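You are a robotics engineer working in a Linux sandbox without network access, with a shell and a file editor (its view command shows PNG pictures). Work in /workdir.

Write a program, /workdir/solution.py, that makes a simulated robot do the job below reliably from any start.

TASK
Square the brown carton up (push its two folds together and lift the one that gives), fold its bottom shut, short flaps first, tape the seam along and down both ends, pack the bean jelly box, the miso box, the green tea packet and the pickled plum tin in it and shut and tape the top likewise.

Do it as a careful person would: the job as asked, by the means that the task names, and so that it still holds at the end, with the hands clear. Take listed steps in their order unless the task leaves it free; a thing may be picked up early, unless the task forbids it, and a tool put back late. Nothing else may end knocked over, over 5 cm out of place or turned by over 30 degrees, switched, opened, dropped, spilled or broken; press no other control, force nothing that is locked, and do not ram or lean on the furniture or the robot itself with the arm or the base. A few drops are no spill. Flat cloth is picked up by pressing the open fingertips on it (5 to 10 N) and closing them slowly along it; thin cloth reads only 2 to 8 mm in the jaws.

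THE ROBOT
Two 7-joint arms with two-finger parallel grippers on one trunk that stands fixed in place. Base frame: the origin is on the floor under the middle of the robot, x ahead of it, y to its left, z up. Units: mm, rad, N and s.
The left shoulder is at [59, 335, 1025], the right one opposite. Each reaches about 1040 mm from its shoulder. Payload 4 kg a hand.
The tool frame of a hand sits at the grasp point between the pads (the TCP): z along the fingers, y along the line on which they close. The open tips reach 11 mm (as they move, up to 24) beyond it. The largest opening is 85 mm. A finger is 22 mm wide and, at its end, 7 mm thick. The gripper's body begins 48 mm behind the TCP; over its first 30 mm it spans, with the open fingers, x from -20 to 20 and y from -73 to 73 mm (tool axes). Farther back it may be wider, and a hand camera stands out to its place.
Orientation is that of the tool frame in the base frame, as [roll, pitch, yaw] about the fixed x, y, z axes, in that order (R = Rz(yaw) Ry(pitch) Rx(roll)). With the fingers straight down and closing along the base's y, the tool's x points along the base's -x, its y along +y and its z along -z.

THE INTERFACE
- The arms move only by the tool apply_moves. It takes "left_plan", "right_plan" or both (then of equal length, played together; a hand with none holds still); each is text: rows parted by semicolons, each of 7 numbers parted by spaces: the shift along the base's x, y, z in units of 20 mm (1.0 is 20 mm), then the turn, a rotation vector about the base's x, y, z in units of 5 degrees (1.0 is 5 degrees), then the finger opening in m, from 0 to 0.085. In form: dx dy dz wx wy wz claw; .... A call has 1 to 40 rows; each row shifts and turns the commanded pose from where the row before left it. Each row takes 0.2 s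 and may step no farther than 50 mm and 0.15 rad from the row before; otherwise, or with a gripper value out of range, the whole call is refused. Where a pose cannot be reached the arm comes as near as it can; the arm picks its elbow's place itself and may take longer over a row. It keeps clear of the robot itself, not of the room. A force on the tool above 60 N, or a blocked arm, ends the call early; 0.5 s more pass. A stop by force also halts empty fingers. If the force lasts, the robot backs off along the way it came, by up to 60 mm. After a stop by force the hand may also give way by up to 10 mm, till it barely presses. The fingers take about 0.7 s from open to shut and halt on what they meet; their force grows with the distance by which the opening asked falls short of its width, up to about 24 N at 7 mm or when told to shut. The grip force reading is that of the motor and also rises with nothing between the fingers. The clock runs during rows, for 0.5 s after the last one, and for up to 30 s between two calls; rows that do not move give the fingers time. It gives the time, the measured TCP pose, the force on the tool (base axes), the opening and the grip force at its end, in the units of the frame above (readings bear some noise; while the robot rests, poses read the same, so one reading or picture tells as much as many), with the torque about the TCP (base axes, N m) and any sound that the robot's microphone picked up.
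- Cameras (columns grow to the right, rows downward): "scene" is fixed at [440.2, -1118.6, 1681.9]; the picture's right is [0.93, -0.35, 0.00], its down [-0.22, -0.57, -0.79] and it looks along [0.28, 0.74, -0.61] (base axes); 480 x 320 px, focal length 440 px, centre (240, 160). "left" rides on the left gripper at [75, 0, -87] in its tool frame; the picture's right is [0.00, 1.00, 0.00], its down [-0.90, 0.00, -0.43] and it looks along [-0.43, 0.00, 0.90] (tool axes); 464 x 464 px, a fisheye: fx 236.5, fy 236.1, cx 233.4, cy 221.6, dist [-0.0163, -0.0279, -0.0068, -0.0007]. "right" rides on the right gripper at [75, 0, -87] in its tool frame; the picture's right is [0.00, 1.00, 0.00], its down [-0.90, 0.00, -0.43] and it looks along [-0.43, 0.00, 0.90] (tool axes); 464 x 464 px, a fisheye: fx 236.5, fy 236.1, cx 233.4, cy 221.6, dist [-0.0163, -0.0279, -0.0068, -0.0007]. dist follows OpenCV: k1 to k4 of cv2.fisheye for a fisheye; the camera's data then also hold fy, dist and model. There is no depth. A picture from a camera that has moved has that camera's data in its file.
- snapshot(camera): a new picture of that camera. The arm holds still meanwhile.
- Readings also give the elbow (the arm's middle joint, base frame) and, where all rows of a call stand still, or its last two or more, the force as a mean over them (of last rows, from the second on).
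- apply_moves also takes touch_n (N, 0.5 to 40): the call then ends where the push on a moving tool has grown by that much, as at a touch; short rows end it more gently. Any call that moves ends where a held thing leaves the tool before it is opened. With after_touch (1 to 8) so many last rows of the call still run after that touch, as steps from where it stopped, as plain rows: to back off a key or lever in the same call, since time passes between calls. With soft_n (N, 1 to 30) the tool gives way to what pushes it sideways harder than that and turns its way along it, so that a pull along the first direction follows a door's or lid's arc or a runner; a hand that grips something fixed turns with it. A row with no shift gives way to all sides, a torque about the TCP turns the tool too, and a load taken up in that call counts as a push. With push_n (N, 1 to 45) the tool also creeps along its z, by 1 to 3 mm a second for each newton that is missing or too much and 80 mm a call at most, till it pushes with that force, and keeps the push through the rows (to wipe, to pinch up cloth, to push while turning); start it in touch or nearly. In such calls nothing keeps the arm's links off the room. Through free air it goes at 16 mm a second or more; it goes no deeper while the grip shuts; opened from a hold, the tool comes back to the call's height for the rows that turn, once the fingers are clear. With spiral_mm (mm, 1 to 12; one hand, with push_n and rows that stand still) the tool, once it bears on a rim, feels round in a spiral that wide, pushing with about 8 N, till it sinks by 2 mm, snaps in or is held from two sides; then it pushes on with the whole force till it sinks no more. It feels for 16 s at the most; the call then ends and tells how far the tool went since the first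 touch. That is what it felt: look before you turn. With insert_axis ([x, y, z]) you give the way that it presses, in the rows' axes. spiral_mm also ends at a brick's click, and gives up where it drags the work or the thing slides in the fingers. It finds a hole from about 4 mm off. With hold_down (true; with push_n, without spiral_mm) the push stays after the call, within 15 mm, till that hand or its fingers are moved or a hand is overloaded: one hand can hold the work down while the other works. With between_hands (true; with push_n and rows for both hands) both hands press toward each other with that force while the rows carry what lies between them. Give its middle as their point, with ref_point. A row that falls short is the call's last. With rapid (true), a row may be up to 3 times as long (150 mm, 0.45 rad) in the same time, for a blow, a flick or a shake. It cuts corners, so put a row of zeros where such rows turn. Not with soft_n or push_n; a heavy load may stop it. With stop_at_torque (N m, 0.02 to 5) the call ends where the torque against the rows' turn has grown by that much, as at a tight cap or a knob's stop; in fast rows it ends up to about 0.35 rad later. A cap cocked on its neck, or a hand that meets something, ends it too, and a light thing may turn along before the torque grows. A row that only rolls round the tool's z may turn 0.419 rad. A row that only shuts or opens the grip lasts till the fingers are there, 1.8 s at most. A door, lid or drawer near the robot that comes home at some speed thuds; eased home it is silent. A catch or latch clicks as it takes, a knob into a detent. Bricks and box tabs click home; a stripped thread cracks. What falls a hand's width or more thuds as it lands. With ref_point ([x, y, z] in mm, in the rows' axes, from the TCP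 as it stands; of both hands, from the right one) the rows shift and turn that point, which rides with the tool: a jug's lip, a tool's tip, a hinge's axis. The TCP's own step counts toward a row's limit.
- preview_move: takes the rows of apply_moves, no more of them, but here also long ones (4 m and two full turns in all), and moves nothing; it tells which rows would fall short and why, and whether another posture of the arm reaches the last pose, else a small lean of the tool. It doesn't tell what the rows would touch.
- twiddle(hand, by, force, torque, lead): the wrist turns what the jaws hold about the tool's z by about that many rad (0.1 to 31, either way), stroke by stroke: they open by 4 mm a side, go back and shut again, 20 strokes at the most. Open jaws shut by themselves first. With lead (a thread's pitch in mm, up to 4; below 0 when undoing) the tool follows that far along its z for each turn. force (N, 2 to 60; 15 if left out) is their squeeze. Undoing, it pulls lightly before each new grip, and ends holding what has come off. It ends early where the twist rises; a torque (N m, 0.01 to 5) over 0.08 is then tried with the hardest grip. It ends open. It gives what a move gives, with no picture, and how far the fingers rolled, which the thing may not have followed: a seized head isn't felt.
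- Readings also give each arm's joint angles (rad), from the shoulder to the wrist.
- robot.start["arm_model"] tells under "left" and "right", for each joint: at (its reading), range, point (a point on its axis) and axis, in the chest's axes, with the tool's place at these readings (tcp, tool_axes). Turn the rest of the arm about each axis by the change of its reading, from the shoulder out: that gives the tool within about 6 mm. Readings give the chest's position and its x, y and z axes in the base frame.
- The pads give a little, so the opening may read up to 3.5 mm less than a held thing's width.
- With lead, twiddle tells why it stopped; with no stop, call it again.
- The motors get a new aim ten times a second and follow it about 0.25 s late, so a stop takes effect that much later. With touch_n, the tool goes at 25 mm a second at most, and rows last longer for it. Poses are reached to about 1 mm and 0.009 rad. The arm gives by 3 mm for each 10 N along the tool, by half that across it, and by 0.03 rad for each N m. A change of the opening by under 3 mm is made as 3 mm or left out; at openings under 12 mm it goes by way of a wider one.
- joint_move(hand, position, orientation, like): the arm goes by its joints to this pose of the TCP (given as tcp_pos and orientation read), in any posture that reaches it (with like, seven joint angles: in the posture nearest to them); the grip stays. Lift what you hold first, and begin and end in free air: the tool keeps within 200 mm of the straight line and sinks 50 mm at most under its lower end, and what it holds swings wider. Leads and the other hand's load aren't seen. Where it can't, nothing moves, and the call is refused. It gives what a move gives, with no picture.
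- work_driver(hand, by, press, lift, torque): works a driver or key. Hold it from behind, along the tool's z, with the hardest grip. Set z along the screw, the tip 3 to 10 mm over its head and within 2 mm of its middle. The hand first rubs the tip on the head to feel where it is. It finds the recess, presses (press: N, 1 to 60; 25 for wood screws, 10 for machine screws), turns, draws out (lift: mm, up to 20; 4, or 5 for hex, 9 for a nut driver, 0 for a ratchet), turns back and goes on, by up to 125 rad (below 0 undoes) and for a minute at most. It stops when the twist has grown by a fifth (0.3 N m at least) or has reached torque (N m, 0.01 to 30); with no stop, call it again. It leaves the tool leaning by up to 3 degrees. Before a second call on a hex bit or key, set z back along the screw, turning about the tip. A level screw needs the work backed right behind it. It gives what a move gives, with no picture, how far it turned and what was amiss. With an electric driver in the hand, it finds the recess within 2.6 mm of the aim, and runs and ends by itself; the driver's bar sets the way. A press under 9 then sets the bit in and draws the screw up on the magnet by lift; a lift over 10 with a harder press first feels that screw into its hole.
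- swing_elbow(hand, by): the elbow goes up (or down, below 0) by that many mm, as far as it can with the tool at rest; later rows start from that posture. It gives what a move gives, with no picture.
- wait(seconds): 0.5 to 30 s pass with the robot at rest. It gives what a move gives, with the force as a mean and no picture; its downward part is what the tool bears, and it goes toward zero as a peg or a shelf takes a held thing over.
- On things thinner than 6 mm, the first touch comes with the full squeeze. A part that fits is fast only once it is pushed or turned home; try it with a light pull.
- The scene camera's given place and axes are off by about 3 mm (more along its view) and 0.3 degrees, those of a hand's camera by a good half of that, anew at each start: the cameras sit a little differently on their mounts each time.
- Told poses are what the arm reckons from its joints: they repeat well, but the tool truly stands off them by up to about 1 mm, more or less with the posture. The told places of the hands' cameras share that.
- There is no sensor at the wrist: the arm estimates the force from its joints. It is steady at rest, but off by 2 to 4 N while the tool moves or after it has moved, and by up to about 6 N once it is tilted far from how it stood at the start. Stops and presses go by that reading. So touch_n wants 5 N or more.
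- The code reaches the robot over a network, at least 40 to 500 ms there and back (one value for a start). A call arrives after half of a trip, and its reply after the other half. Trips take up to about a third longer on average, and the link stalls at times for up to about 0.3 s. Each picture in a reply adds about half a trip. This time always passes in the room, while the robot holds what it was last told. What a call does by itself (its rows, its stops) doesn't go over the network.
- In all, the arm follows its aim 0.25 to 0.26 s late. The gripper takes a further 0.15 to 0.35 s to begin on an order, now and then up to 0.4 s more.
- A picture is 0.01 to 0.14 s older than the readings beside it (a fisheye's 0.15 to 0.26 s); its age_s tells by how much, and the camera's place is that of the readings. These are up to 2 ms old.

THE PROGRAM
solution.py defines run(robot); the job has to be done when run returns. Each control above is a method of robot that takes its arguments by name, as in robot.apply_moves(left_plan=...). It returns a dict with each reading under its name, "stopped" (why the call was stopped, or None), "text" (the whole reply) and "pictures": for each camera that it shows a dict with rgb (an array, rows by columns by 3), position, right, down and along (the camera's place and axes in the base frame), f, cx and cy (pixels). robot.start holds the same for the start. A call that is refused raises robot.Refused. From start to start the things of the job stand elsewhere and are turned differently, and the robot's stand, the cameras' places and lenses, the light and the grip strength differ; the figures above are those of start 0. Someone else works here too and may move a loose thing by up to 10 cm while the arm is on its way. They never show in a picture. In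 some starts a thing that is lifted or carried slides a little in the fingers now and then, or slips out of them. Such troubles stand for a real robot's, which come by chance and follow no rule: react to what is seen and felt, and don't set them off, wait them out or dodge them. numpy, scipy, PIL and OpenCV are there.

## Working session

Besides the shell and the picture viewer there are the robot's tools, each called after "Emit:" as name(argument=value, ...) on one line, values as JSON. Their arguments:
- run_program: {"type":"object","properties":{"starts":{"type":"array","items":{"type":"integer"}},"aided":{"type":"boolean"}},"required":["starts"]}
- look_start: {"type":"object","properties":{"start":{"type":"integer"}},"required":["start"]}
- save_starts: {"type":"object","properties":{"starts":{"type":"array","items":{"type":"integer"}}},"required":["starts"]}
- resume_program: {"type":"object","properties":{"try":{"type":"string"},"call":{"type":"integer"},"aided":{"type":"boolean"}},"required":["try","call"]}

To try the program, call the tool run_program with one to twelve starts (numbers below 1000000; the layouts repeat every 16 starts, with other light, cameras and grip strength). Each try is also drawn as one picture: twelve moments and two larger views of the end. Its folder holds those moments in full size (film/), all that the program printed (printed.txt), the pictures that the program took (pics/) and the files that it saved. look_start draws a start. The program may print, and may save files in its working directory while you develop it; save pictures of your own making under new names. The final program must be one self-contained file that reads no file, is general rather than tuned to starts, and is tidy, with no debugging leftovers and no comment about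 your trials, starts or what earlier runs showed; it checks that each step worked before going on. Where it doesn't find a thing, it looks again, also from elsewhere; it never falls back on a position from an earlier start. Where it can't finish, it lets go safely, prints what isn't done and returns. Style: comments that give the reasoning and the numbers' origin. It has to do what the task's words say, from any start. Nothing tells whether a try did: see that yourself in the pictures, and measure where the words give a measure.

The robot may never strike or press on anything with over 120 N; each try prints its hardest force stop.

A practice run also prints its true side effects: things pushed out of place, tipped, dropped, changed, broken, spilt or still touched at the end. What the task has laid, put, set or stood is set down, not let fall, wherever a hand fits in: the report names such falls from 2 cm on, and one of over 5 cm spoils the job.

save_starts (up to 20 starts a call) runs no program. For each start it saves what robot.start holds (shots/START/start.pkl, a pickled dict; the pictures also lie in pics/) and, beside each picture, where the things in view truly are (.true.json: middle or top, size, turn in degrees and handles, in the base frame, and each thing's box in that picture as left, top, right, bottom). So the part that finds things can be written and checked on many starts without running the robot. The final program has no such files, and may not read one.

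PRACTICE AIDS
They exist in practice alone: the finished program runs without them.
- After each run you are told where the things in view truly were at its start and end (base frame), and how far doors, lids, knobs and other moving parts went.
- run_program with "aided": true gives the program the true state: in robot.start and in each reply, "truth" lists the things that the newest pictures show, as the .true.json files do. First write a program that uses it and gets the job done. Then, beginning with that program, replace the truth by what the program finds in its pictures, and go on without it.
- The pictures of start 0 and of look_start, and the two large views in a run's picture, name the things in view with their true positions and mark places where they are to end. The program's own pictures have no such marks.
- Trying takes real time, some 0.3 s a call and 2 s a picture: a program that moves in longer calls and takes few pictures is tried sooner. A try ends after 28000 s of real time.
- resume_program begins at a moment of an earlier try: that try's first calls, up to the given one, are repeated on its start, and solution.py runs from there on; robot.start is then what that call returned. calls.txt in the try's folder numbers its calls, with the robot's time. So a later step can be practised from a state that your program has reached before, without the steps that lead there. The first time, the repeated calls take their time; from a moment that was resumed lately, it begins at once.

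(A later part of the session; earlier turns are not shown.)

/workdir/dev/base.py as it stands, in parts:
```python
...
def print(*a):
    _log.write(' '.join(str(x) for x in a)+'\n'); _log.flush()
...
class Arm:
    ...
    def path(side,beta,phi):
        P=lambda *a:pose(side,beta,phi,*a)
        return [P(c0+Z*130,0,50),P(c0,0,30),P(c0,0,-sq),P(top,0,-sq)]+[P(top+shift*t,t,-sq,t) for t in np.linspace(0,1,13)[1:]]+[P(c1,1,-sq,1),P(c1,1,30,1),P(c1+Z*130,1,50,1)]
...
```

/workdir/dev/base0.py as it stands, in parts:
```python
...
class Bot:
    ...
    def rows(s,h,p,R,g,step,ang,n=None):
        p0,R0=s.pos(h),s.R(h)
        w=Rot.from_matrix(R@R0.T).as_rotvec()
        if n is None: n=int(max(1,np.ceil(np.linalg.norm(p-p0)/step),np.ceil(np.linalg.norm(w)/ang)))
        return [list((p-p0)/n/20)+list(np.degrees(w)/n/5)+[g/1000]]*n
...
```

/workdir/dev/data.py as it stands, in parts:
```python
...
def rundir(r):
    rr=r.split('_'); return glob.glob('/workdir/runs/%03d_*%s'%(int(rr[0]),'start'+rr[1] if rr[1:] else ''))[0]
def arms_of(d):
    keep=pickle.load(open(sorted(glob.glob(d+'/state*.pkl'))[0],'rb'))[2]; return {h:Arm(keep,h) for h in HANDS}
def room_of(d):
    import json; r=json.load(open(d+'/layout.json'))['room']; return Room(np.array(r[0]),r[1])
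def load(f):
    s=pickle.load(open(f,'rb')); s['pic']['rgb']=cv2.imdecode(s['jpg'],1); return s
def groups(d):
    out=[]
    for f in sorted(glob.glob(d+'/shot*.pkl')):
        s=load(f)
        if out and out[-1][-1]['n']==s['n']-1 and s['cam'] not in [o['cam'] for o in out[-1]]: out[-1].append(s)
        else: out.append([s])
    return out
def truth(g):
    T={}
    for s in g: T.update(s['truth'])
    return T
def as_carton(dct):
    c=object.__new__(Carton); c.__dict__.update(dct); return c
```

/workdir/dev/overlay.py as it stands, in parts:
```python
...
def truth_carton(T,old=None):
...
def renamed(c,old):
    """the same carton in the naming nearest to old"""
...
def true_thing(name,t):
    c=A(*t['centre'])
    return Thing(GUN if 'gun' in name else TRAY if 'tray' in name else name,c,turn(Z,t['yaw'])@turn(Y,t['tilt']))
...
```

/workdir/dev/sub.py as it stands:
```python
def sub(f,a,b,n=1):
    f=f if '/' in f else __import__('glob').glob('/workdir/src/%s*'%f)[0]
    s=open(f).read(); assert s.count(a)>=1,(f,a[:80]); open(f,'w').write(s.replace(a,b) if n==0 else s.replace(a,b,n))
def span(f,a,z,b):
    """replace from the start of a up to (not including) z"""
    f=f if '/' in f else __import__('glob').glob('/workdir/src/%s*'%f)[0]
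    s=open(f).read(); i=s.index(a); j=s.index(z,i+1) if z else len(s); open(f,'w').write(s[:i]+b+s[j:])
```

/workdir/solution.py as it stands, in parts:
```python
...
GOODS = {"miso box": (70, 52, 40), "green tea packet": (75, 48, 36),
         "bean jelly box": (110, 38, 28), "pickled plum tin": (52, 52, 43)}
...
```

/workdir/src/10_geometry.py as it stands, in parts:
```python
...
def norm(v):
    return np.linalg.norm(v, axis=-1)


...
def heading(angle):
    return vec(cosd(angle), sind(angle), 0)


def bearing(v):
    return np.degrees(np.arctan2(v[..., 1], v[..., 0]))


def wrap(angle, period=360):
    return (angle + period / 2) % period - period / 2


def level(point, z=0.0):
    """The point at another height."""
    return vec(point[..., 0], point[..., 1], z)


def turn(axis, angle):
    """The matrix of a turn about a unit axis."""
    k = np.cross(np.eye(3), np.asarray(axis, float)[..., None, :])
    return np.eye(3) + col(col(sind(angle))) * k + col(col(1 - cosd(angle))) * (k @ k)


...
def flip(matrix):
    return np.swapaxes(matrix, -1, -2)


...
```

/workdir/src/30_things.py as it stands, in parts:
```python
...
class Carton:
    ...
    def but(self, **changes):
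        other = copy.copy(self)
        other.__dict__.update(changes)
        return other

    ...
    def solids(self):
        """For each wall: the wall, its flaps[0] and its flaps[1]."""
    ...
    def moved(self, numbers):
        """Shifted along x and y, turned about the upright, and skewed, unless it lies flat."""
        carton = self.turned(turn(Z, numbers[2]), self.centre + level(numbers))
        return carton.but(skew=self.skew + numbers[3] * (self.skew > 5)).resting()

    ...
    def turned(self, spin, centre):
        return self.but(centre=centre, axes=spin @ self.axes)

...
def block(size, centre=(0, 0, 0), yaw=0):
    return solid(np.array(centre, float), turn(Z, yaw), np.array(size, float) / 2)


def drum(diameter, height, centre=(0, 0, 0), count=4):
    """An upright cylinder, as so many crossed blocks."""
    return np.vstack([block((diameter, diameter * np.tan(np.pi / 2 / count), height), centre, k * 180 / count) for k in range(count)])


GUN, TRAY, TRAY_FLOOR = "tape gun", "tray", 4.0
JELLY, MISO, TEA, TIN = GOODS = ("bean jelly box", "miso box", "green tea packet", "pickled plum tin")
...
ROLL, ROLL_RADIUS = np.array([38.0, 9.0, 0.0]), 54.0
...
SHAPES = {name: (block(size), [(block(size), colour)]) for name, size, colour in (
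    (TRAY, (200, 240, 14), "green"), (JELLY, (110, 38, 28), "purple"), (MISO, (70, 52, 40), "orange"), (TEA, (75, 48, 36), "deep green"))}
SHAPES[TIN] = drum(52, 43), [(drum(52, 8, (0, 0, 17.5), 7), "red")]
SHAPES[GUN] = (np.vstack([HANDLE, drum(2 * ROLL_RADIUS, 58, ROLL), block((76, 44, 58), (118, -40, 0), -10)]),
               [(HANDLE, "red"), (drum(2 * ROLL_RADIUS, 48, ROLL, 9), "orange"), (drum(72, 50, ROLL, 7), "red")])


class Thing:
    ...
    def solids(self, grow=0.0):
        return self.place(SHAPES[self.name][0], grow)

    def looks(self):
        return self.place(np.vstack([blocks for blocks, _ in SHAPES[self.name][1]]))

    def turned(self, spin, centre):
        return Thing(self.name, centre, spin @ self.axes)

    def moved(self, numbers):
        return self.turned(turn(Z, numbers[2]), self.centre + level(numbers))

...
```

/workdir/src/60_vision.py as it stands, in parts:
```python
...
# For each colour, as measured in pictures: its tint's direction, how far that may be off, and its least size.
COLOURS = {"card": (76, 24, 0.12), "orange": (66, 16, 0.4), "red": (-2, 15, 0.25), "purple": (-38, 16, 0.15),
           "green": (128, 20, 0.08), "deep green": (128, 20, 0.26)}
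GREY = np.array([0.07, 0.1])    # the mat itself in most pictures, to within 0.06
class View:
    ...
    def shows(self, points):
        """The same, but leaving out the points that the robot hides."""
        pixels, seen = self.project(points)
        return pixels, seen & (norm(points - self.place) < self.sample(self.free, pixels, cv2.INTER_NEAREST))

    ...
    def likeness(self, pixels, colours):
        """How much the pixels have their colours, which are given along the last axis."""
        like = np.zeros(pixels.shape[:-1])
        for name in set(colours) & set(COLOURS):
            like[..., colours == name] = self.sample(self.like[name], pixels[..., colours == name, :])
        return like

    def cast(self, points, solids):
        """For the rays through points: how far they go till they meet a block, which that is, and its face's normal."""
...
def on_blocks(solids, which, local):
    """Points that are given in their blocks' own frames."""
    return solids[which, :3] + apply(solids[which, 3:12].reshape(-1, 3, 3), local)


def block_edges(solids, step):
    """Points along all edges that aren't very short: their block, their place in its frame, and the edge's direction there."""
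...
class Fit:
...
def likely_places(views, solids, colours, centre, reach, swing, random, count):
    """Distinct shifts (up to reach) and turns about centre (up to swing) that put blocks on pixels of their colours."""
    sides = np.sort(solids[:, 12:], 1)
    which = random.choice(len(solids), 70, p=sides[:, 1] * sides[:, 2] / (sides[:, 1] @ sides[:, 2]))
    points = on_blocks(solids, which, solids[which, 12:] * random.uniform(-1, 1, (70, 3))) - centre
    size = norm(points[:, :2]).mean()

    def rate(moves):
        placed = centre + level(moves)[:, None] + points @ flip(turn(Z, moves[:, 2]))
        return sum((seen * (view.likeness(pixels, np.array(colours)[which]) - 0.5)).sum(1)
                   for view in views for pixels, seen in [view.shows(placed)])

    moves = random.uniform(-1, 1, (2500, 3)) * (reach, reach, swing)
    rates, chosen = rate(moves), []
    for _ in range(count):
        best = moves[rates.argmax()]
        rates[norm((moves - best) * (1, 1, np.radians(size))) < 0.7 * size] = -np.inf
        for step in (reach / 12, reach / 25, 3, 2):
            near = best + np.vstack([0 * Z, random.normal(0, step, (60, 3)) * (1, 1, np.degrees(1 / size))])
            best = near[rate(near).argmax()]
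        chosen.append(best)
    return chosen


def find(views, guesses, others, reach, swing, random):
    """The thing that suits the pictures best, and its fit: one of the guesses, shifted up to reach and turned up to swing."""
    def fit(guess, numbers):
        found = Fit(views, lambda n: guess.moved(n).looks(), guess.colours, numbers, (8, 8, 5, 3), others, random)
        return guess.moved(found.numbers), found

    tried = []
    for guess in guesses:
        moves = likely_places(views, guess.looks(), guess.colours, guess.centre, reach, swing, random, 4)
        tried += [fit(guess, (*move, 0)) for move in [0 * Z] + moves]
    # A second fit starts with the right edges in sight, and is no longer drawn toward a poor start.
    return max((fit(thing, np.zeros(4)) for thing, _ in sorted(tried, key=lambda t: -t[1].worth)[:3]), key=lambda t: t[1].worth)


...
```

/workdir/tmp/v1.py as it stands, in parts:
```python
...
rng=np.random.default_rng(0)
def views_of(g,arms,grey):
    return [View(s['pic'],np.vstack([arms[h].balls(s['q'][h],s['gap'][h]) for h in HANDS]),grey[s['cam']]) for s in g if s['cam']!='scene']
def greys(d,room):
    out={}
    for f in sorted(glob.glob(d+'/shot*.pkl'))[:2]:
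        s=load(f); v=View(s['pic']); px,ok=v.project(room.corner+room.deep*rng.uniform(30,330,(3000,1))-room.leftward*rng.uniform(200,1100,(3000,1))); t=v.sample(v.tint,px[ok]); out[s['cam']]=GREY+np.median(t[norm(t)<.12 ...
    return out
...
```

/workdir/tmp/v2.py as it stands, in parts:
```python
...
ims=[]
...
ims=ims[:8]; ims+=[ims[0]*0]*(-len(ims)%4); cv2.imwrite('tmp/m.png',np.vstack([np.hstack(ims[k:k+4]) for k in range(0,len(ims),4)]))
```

View /workdir/tmp/m.png

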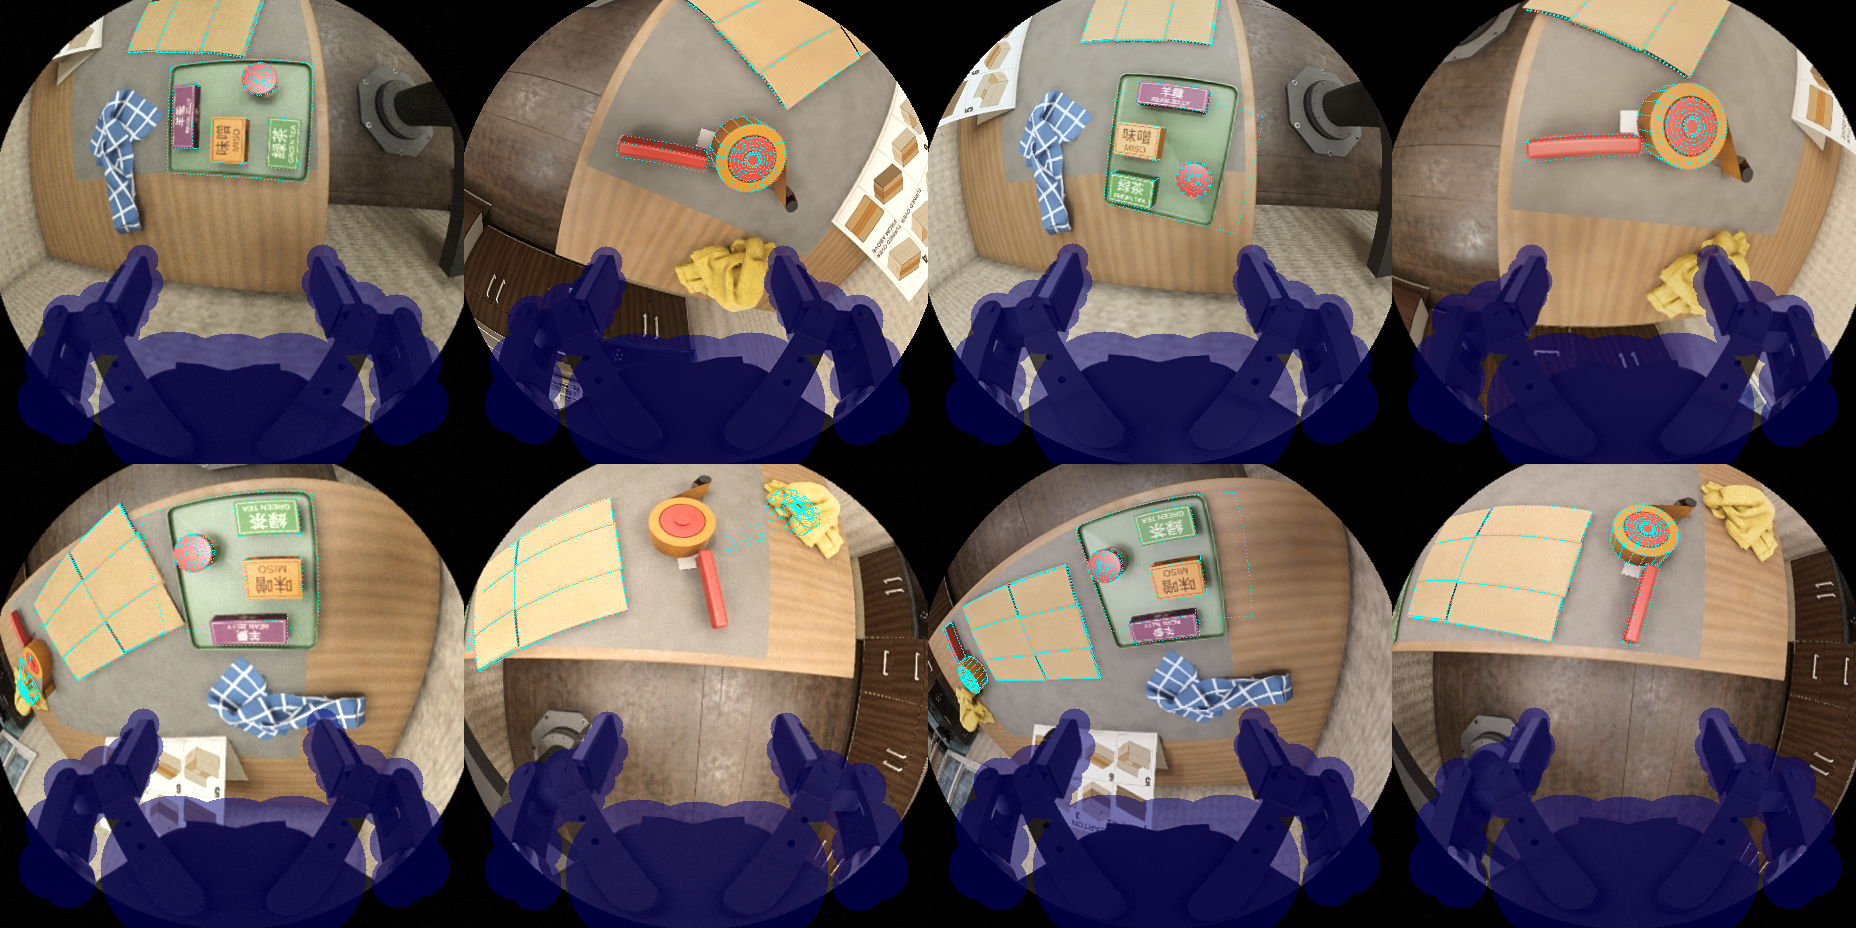

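```bash
cd /workdir; cat > tmp/e.py <<'EOF'
import sys; sys.path.insert(0,'dev')
from sub import *
span('60','    sides = np.sort','    size = norm','''    areas = solids[:, 12] * solids[:, 13]
    which = random.choice(len(solids), 150, p=areas / areas.sum())
    points = on_blocks(solids, which, solids[which, 12:] * random.uniform((-1, -1, 0.5), 1, (150, 3))) - centre
''')
sub('60','''    def rate(moves):
        placed = centre + level(moves)[:, None] + points @ flip(turn(Z, moves[:, 2]))
        return sum((seen * (view.likeness(pixels, np.array(colours)[which]) - 0.5)).sum(1)''','''    def rate(moves, some=150):
        placed = centre + level(moves)[:, None] + points[:some] @ flip(turn(Z, moves[:, 2]))
        return sum((seen * (view.likeness(pixels, np.array(colours)[which[:some]]) - 0.5)).sum(1)''')
sub('60','''(2500, 3)) * (reach, reach, swing)
    rates, chosen = rate(moves), []''','''(4000, 3)) * (reach, reach, swing)
    rates, chosen = rate(moves, 50), []''')
sub('60','for step in (reach / 12, reach / 25, 3, 2):','for step in size / np.array([4, 6, 10, 16]):')
sub('60','(60, 3))','(40, 3))')
sub('60','swing, random, 4)','swing, random, 6)')
sub('30','''(drum(2 * ROLL_RADIUS, 48, ROLL, 9), "orange"), (drum(72, 50, ROLL, 7), "red")])''','''(drum(72, 50, ROLL, 7), "red")]
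               + [(block((18, 19, 48), ROLL + heading(a) * (ROLL_RADIUS - 9), a), "orange") for a in range(0, 360, 20)])''')
EOF
python3 tmp/e.py; time python3 tmp/v2.py | cut -c1-130
cat > tmp/v3.py <<'EOF'
import sys,time; sys.path.insert(0,'dev'); sys.path.insert(0,'tmp')
from v1 import *
d=rundir('48_4'); arms=arms_of(d); room=room_of(d); grey=greys(d,room); ims=[]
for n,name in ((136,'red tape gun'),(141,'red tape gun'),(251,TIN),(33,TIN)):
    s=load(d+'/shot%03d.pkl'%n); V=views_of([s],arms,grey); t=true_thing(name,s['truth'][name]); v=V[0]
    f=Fit(V,lambda n:t.turned(turn(Z,n[2])@turn(t.axes[:,1],n[4]),t.centre+n[[0,1,3]]).looks(),t.colours,np.zeros(5),(8,8,5,3 if n==141 else .01,5 if n==141 else .01),np.zeros((0,15)),rng); n=f.numbers; print(n,f.support)
    so=t.turned(turn(Z,n[2])@turn(t.axes[:,1],n[4]),t.centre+n[[0,1,3]]).looks(); z=2
    im=cv2.resize(np.ascontiguousarray(v.rgb[...,::-1].astype(np.uint8)),None,fx=z,fy=z,interpolation=cv2.INTER_CUBIC)
    w,l,_=block_edges(so,4); p=on_blocks(so,w,l); px,ok=v.shows(p); ok&=v.cast(p,so)[0]>norm(p-v.place)-2.5
    for x,y in (px[ok]+.5)*z-.5: cv2.circle(im,(int(round(x)),int(round(y))),0,(255,0,0))
    c=np.clip((px[ok].mean(0)*z).astype(int),300,464*z-300); ims.append(im[c[1]-300:c[1]+300,c[0]-(225 if len(ims)!=1 else 300):c[0]+(225 if len(ims)!=1 else 300)])
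cv2.imwrite('tmp/m.png',np.hstack(ims))
EOF
python3 tmp/v3.py
```

```text
t0 carton 1,-1,0 0.75/104/30 | tape gu -2,1,-0 0.75/101/47 | tray 2,-2,-0 0.58/26/18 | bean je 4,-2,0 0.69/39/17 | miso bo 3,-1,0 
t1 carton 2,-3,0 0.58/65/20 | tape gu 2,-1,1 0.72/90/42 | tray 27,10,89 0.42/12/13 | bean je 2,-3,-1 0.71/40/15 | miso bo -1,19,88
10 carton 1,2,0 0.57/119/55 | tape gu 1,4,0 0.47/77/48 | tray 2,-25,90 0.39/11/14 | bean je 0,3,0 0.73/49/27 | miso bo -1,2,-0 0.5
11 carton 0,-3,0 0.66/167/106 | tape gu -0,-2,1 0.54/114/61 | tray -29,2,90 0.35/7/8 | bean je -0,-3,1 0.69/45/21 | miso bo -0,-2,
12 carton -3,-2,-0 0.59/88/49 | tape gu -2,-2,0 0.66/102/55 | tray 1,2,-0 0.42/19/15 | bean je 5,-1,-0 0.51/54/20 | miso bo 5,-2,-
13 carton -1,-1,0 0.71/164/100 | tape gu -1,-1,1 0.58/89/44 | tray -28,6,90 0.31/5/8 | bean je 2,-1,0 0.58/34/13 | miso bo 1,0,0 0
t2 carton 1,-0,-1 0.74/106/33 | tape gu -2,3,-0 0.84/97/43 | tray 4,-3,0 0.45/16/15 | bean je 2,-1,-0 0.72/42/21 | miso bo 2,-1,-1
t3 carton -0,2,-0 0.50/90/64 | tape gu -5,1,1 0.71/137/71 | tray 3,4,-1 0.42/21/15 | bean je 0,2,-0 0.60/32/9 | miso bo -0,1,-1 0.
t4 carton 4,-4,0 0.58/79/25 | tape gu -3,-1,2 0.67/76/38 | tray 3,-3,0 0.42/14/15 | bean je 2,-1,1 0.65/43/28 | miso bo 2,-1,-1 0.
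t5 carton -1,2,-0 0.74/110/34 | tape gu -2,4,1 0.69/82/40 | tray 0,-1,1 0.53/23/19 | bean je 1,-1,-1 0.74/43/15 | miso bo -0,-0,-0
t8 carton 5,4,0 0.49/67/46 | tape gu -2,-2,-0 0.83/120/58 | tray 1,-4,0 0.40/10/10 | bean je 3,0,0 0.68/44/16 | miso bo 2,1,-0 0.7
t9 carton -2,0,-1 0.74/113/46 | tape gu -4,4,-0 0.78/93/45 | tray -17,21,-90 0.38/11/12 | bean je 1,-1,0 0.63/39/22 | miso bo 1,-2
[[-0.1 -0.   1. ]
 [ 1.   0.   0.1]
 [-0.   1.   0. ]] [ 680.2 -212.2  746.5] [ 670.  -180.   745.8]
[-2.3  0.2  0.5  0.   0. ] 0.6904103599455831
[-0.7 -0.3  0.7 -2.1 -1. ] 0.8291081072842279
[0.6 2.4 0.2 0.  0. ] 0.8601866856325727
[-1.2 -0.3 -0.3 -0.   0. ] 0.7684544272694076
real	0m42.523s
user	0m42.389s
sys	0m0.399s
```

View /workdir/tmp/m.png

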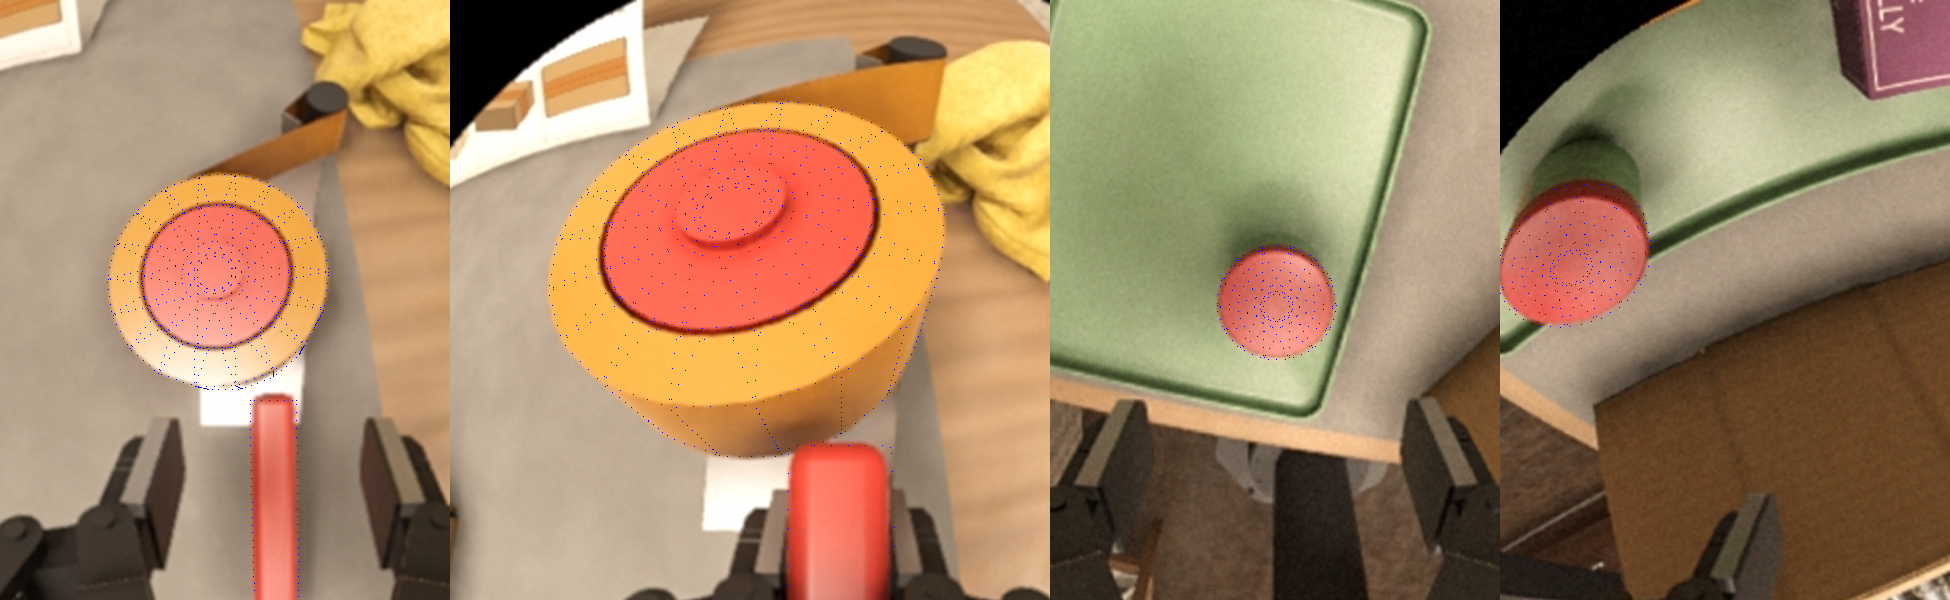

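```bash
cd /workdir; cat > tmp/v3.py <<'EOF'
import sys,time; sys.path.insert(0,'dev'); sys.path.insert(0,'tmp')
from v1 import *
ims=[]
for r in ('48_1','48_13'):
    d=rundir(r); arms=arms_of(d); room=room_of(d); grey=greys(d,room)
    s=load(sorted(glob.glob(d+'/shot*'))[0]); V=views_of([s],arms,grey); t=true_thing('tray',s['truth']['green tray']); v=V[0]
    f=Fit(V,lambda n:t.moved(n).looks(),t.colours,np.zeros(4),(8,8,5,3),np.zeros((0,15)),rng); print(f.numbers,f.support,f.worth)
    so=t.looks(); z=3
    for src in (v.rgb[...,::-1],255*np.dstack([v.like['green'],v.like['deep green'],v.like['orange']])):
        im=cv2.resize(np.ascontiguousarray(src.astype(np.uint8)),None,fx=z,fy=z,interpolation=cv2.INTER_CUBIC)
        w,l,_=block_edges(so,4); p=on_blocks(so,w,l); px,ok=v.shows(p); ok&=v.cast(p,so)[0]>norm(p-v.place)-2.5
        for x,y in (px[ok]+.5)*z-.5: cv2.circle(im,(int(round(x)),int(round(y))),1,(0,0,255))
        c=np.clip((px[ok].mean(0)*z).astype(int),270,464*z-270); ims.append(im[c[1]-270:c[1]+270,c[0]-240:c[0]+240])
cv2.imwrite('tmp/m.png',np.hstack(ims))
EOF
python3 tmp/v3.py
```

```text
[ 3.5 -0.4 -0.   1.1] 0.46025775399724606 15.138558287801716
[ 4.2  2.3 -0.3  0.1] 0.43201113897412 12.012735172291928
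```

View /workdir/tmp/m.png

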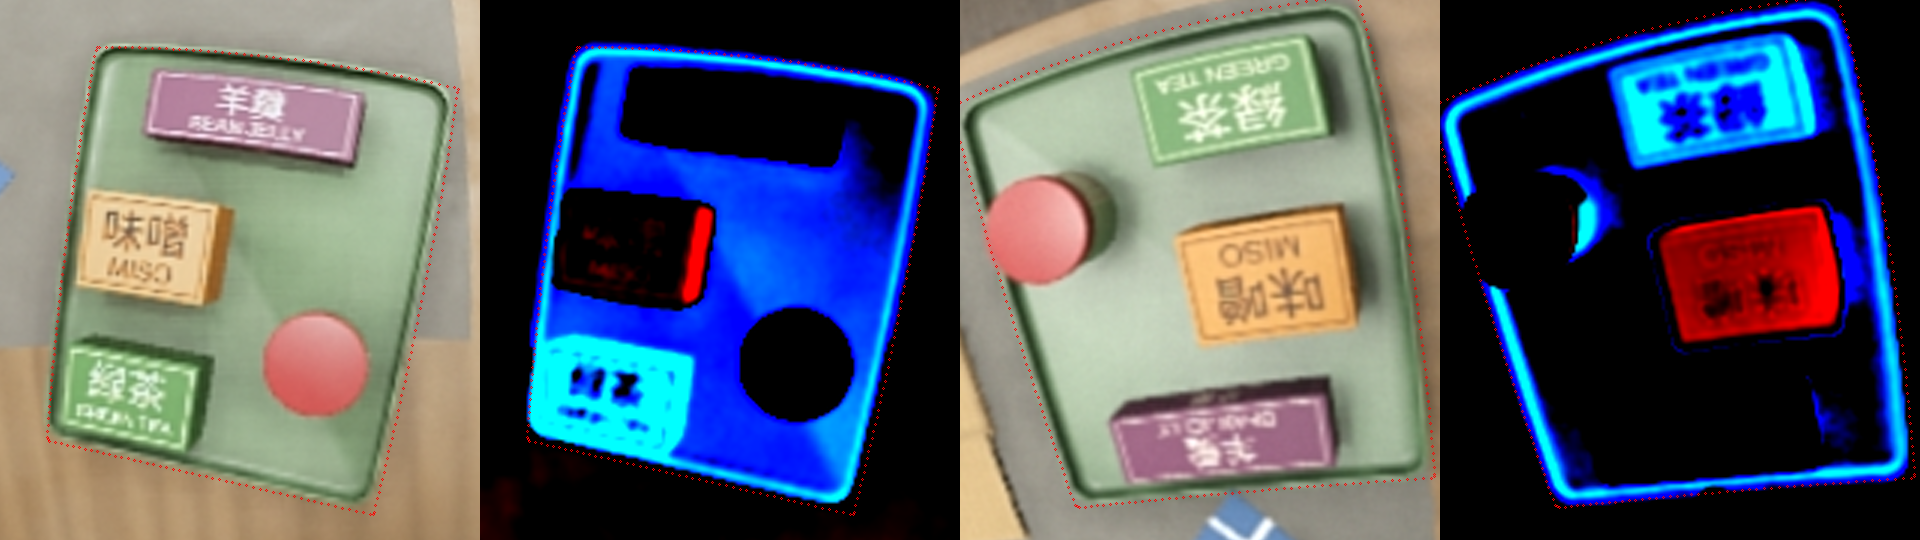

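```bash
cd /workdir; cat > tmp/e.py <<'EOF'
import sys; sys.path.insert(0,'dev')
from sub import *
sub('60','"orange": (66, 16, 0.4)','"orange": (67, 15, 0.25)')
sub('60','"green": (128, 20, 0.08)','"green": (148, 40, 0.06)')
sub('30','''    (TRAY, (200, 240, 14), "green"), (JELLY''','''    (JELLY''')
sub('30','SHAPES[TIN] = drum(52, 43), [(drum(52, 8, (0, 0, 17.5), 7), "red")]','''SHAPES[TIN] = drum(52, 43), [(drum(52, 10, (0, 0, 16.5), 7), "red")]    # its lid; the rest is a mirror
SHAPES[TRAY] = block((200, 240, 14)), [(block((194, 234, 12)), "green")]''')
sub('30','drum(72, 50, ROLL, 7)','drum(74, 49, ROLL, 7)')
EOF
python3 tmp/e.py; time python3 tmp/v2.py | cut -c1-12,60-220
```

```text
t0 carton 1, tray 4,1,-0 0.59/27/18 | bean je 4,-2,-0 0.70/39/17 | miso bo 2,-1,-0 0.76/33/18 | green t 1,-0,-1 0.64/19/12 | pickled 0,-1,-0 0.81/33/22 2s
t1 carton 2,tray 2,-2,-1 0.71/33/22 | bean je 3,-3,-0 0.74/42/16 | miso bo 3,-3,-1 0.62/22/16 | green t 4,-2,-0 0.67/35/18 | pickled 2,-3,-0 0.88/38/25 2s
10 carton 0,ay -2,3,-0 0.66/26/18 | bean je 0,3,-0 0.73/49/27 | miso bo -0,2,-0 0.84/38/19 | green t 0,2,0 0.63/25/14 | pickled -1,2,0 0.77/31/20 3s
11 carton 0,| tray -4,-0,0 0.64/25/17 | bean je -0,-2,0 0.69/45/20 | miso bo -1,-2,0 0.78/40/27 | green t -1,-3,0 0.65/24/17 | pickled -1,-4,-0 0.78/41/18 3s
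12 carton -3| tray 6,1,-0 0.53/30/22 | bean je 5,-1,-0 0.52/54/22 | miso bo 5,-2,-3 0.72/35/18 | green t 5,-1,-0 0.75/25/13 | pickled 4,-1,0 0.84/35/22 2s
13 carton -0 | tray -0,2,-0 0.62/26/16 | bean je 2,-1,1 0.60/35/14 | miso bo 1,1,-0 0.76/38/27 | green t 1,1,0 0.71/35/21 | pickled 0,0,-0 0.71/38/17 3s
t2 carton 1,| tray 2,-1,-1 0.64/31/23 | bean je 2,-1,-0 0.72/42/21 | miso bo 2,-1,-0 0.85/30/21 | green t 2,-2,-1 0.65/26/13 | pickled 2,-1,0 0.78/33/20 2s
t3 carton -0 tray -1,3,-1 0.52/33/23 | bean je -0,2,-0 0.59/32/9 | miso bo -0,1,-1 0.78/33/20 | green t -1,1,-2 0.59/37/24 | pickled -0,1,-0 0.68/40/19 3s
t4 carton 4,tray 1,-1,0 0.62/30/20 | bean je 1,-1,1 0.64/42/28 | miso bo 0,-2,-0 0.71/29/19 | green t 1,-2,-0 0.60/17/13 | pickled 1,-1,-0 0.71/28/18 2s
t5 carton -1 tray -1,1,1 0.61/30/23 | bean je 1,-1,-0 0.75/44/16 | miso bo -0,-1,-0 0.83/37/20 | green t -1,-1,-0 0.65/20/12 | pickled -2,-1,0 0.79/32/20 2s
t8 carton 5, tray 2,1,0 0.66/27/17 | bean je 3,-0,0 0.67/43/16 | miso bo 2,1,-1 0.86/49/30 | green t 4,2,-0 0.92/50/27 | pickled 3,2,-0 0.62/35/17 2s
t9 carton -2| tray 0,-1,0 0.74/39/25 | bean je 1,-1,0 0.63/39/23 | miso bo 1,-2,-0 0.75/32/19 | green t 1,-2,0 0.67/21/13 | pickled -1,-2,-0 0.76/32/19 2s
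[[-0.1 -0.  
 [ 1.   0.  
 [-0.   1.  45.8]
real	0m32.706s
user	0m32.537s
sys	0m0.392s
```

```bash
cd /workdir; cat > tmp/v4.py <<'EOF'
import sys,time; sys.path.insert(0,'dev'); sys.path.insert(0,'tmp')
from v1 import *
def work(d):
    arms=arms_of(d); room=room_of(d); grey=greys(d,room); rows=[]; none=np.zeros((0,15))
    for g in groups(d)[2:]:
        T=truth(g); c=truth_carton(T); st=g[0]['step']; jobs=[]
        if g[0]['cam']=='scene': continue
        if c is not None and g[0]['carton'] and len(g)>1: c=renamed(c,as_carton(g[0]['carton'])); jobs.append((c,g[-2:] if g[-1]['cam']!='scene' else g[:2]))
        if 'gun' in st and 'red tape gun' in T and T['red tape gun']['centre'][2]<775: jobs.append((true_thing('gun',T['red tape gun']),g))
        if st.startswith('pack') and st[9:] in T and not (rows and rows[-1][0]==st[9:]): jobs.append((true_thing(st[9:],T[st[9:]]),g))
        for t,gg in jobs:
            V=views_of(gg,arms,grey); k=2 if t.name=='carton' and abs(t.axes[2,0])>.5 else 0
            oth=none if t.name=='carton' else np.vstack([none]+[true_thing(n,T[n]).solids() for n in GOODS if n in T and n!=t.name]+([c.but(flaps=np.nan_to_num(c.flaps)).solids()] if c is not None else []))
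            err=lambda th:[*(th.centre-t.centre)[:2],wrap(bearing(th.axes[:,k])-bearing(t.axes[:,k]),180)*(t.name!=TIN),getattr(th,'skew',0)-getattr(t,'skew',0)]
            th,f=find(V,[t.moved(np.r_[heading(rng.uniform(0,360))[:2]*rng.uniform(0,100),rng.uniform(-20,20),0])],oth,120,30,rng); E=[]
            for off in (0,-.5,.5):
                for v in V: v.middle=v.middle+off
                E.append(err(t.moved(Fit(V,lambda n:t.moved(n).looks(),t.colours,np.zeros(4),(8,8,5,3),oth,rng).numbers)))
                for v in V: v.middle=v.middle-off
            rows.append((t.name,d[-2:],g[0]['n'],st,err(th),f.support,f.worth,f.grasp,E))
    return rows
from multiprocessing import Pool
R=sum(Pool(2).map(work,sorted(glob.glob('runs/048_*'))),[]); pickle.dump(R,open('tmp/v4.pkl','wb')); np.set_printoptions(precision=2)
for n in ('carton',GUN,*GOODS):
    r=[x for x in R if x[0]==n]; e=np.array([x[4] for x in r]); good=(norm(e[:,:2])<7)&(abs(e[:,2])<5); E=np.array([x[8] for x in r])[good]
    print(n,len(r),'good',good.sum(),'rms',np.sqrt((e[good]**2).mean(0)),'mean',e[good].mean(0),'offs',np.sqrt((E[...,:2]**2).sum(2).mean(0)),'q5',np.percentile([x[5:8] for x,k in zip(r,good) if k],[0,5],axis=0).ravel())
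    for x,k in zip(r,good):
        if not k: print('   ',x[1:4],np.round(x[4]),'%.2f %.0f %.0f'%x[5:8])
EOF
time python3 tmp/v4.py
```

```text
carton 239 good 237 rms [1.77 1.74 0.61 0.77] mean [-0.37 -0.13 -0.02 -0.03] offs [2.46 2.27 2.93] q5 [ 0.39 34.32  8.79  0.42 57.31 15.14]
    ('13', 53, 'put it in place') [ 192. -118.   -2.   -2.] 0.27 12 30
    ('t8', 156, 'turn the carton on its end') [ 4.  6. -1. -4.] 0.53 87 42
tape gun 18 good 17 rms [1.66 1.79 0.32 0.  ] mean [-1.28  0.66  0.02  0.  ] offs [2.47 2.64 2.58] q5 [ 0.65 51.53 24.61  0.65 51.63 25.42]
    ('t5', 322, 'take the tape gun') [  8.  26. -40.   0.] 0.67 64 38
bean jelly box 4 good 4 rms [1.39 1.37 0.34 0.  ] mean [ 0.44  0.72 -0.25  0.  ] offs [1.94 2.16 2.14] q5 [ 0.51 35.33 14.31  0.54 35.74 14.4 ]
miso box 4 good 4 rms [2.01 1.55 0.82 0.  ] mean [-1.51  0.79  0.14  0.  ] offs [2.38 1.98 2.86] q5 [ 0.56 30.44 17.46  0.58 31.07 17.94]
green tea packet 4 good 4 rms [1.07 0.5  0.77 0.  ] mean [-0.83  0.33  0.48  0.  ] offs [1.19 1.55 2.93] q5 [ 0.48 35.25 20.12  0.51 35.36 20.28]
pickled plum tin 4 good 4 rms [0.87 1.72 0.   0.  ] mean [0.16 0.88 0.   0.  ] offs [1.86 1.65 2.16] q5 [ 0.57 36.45 22.92  0.58 36.45 22.96]
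real	3m13.860s
user	6m20.780s
sys	0m2.372s
```

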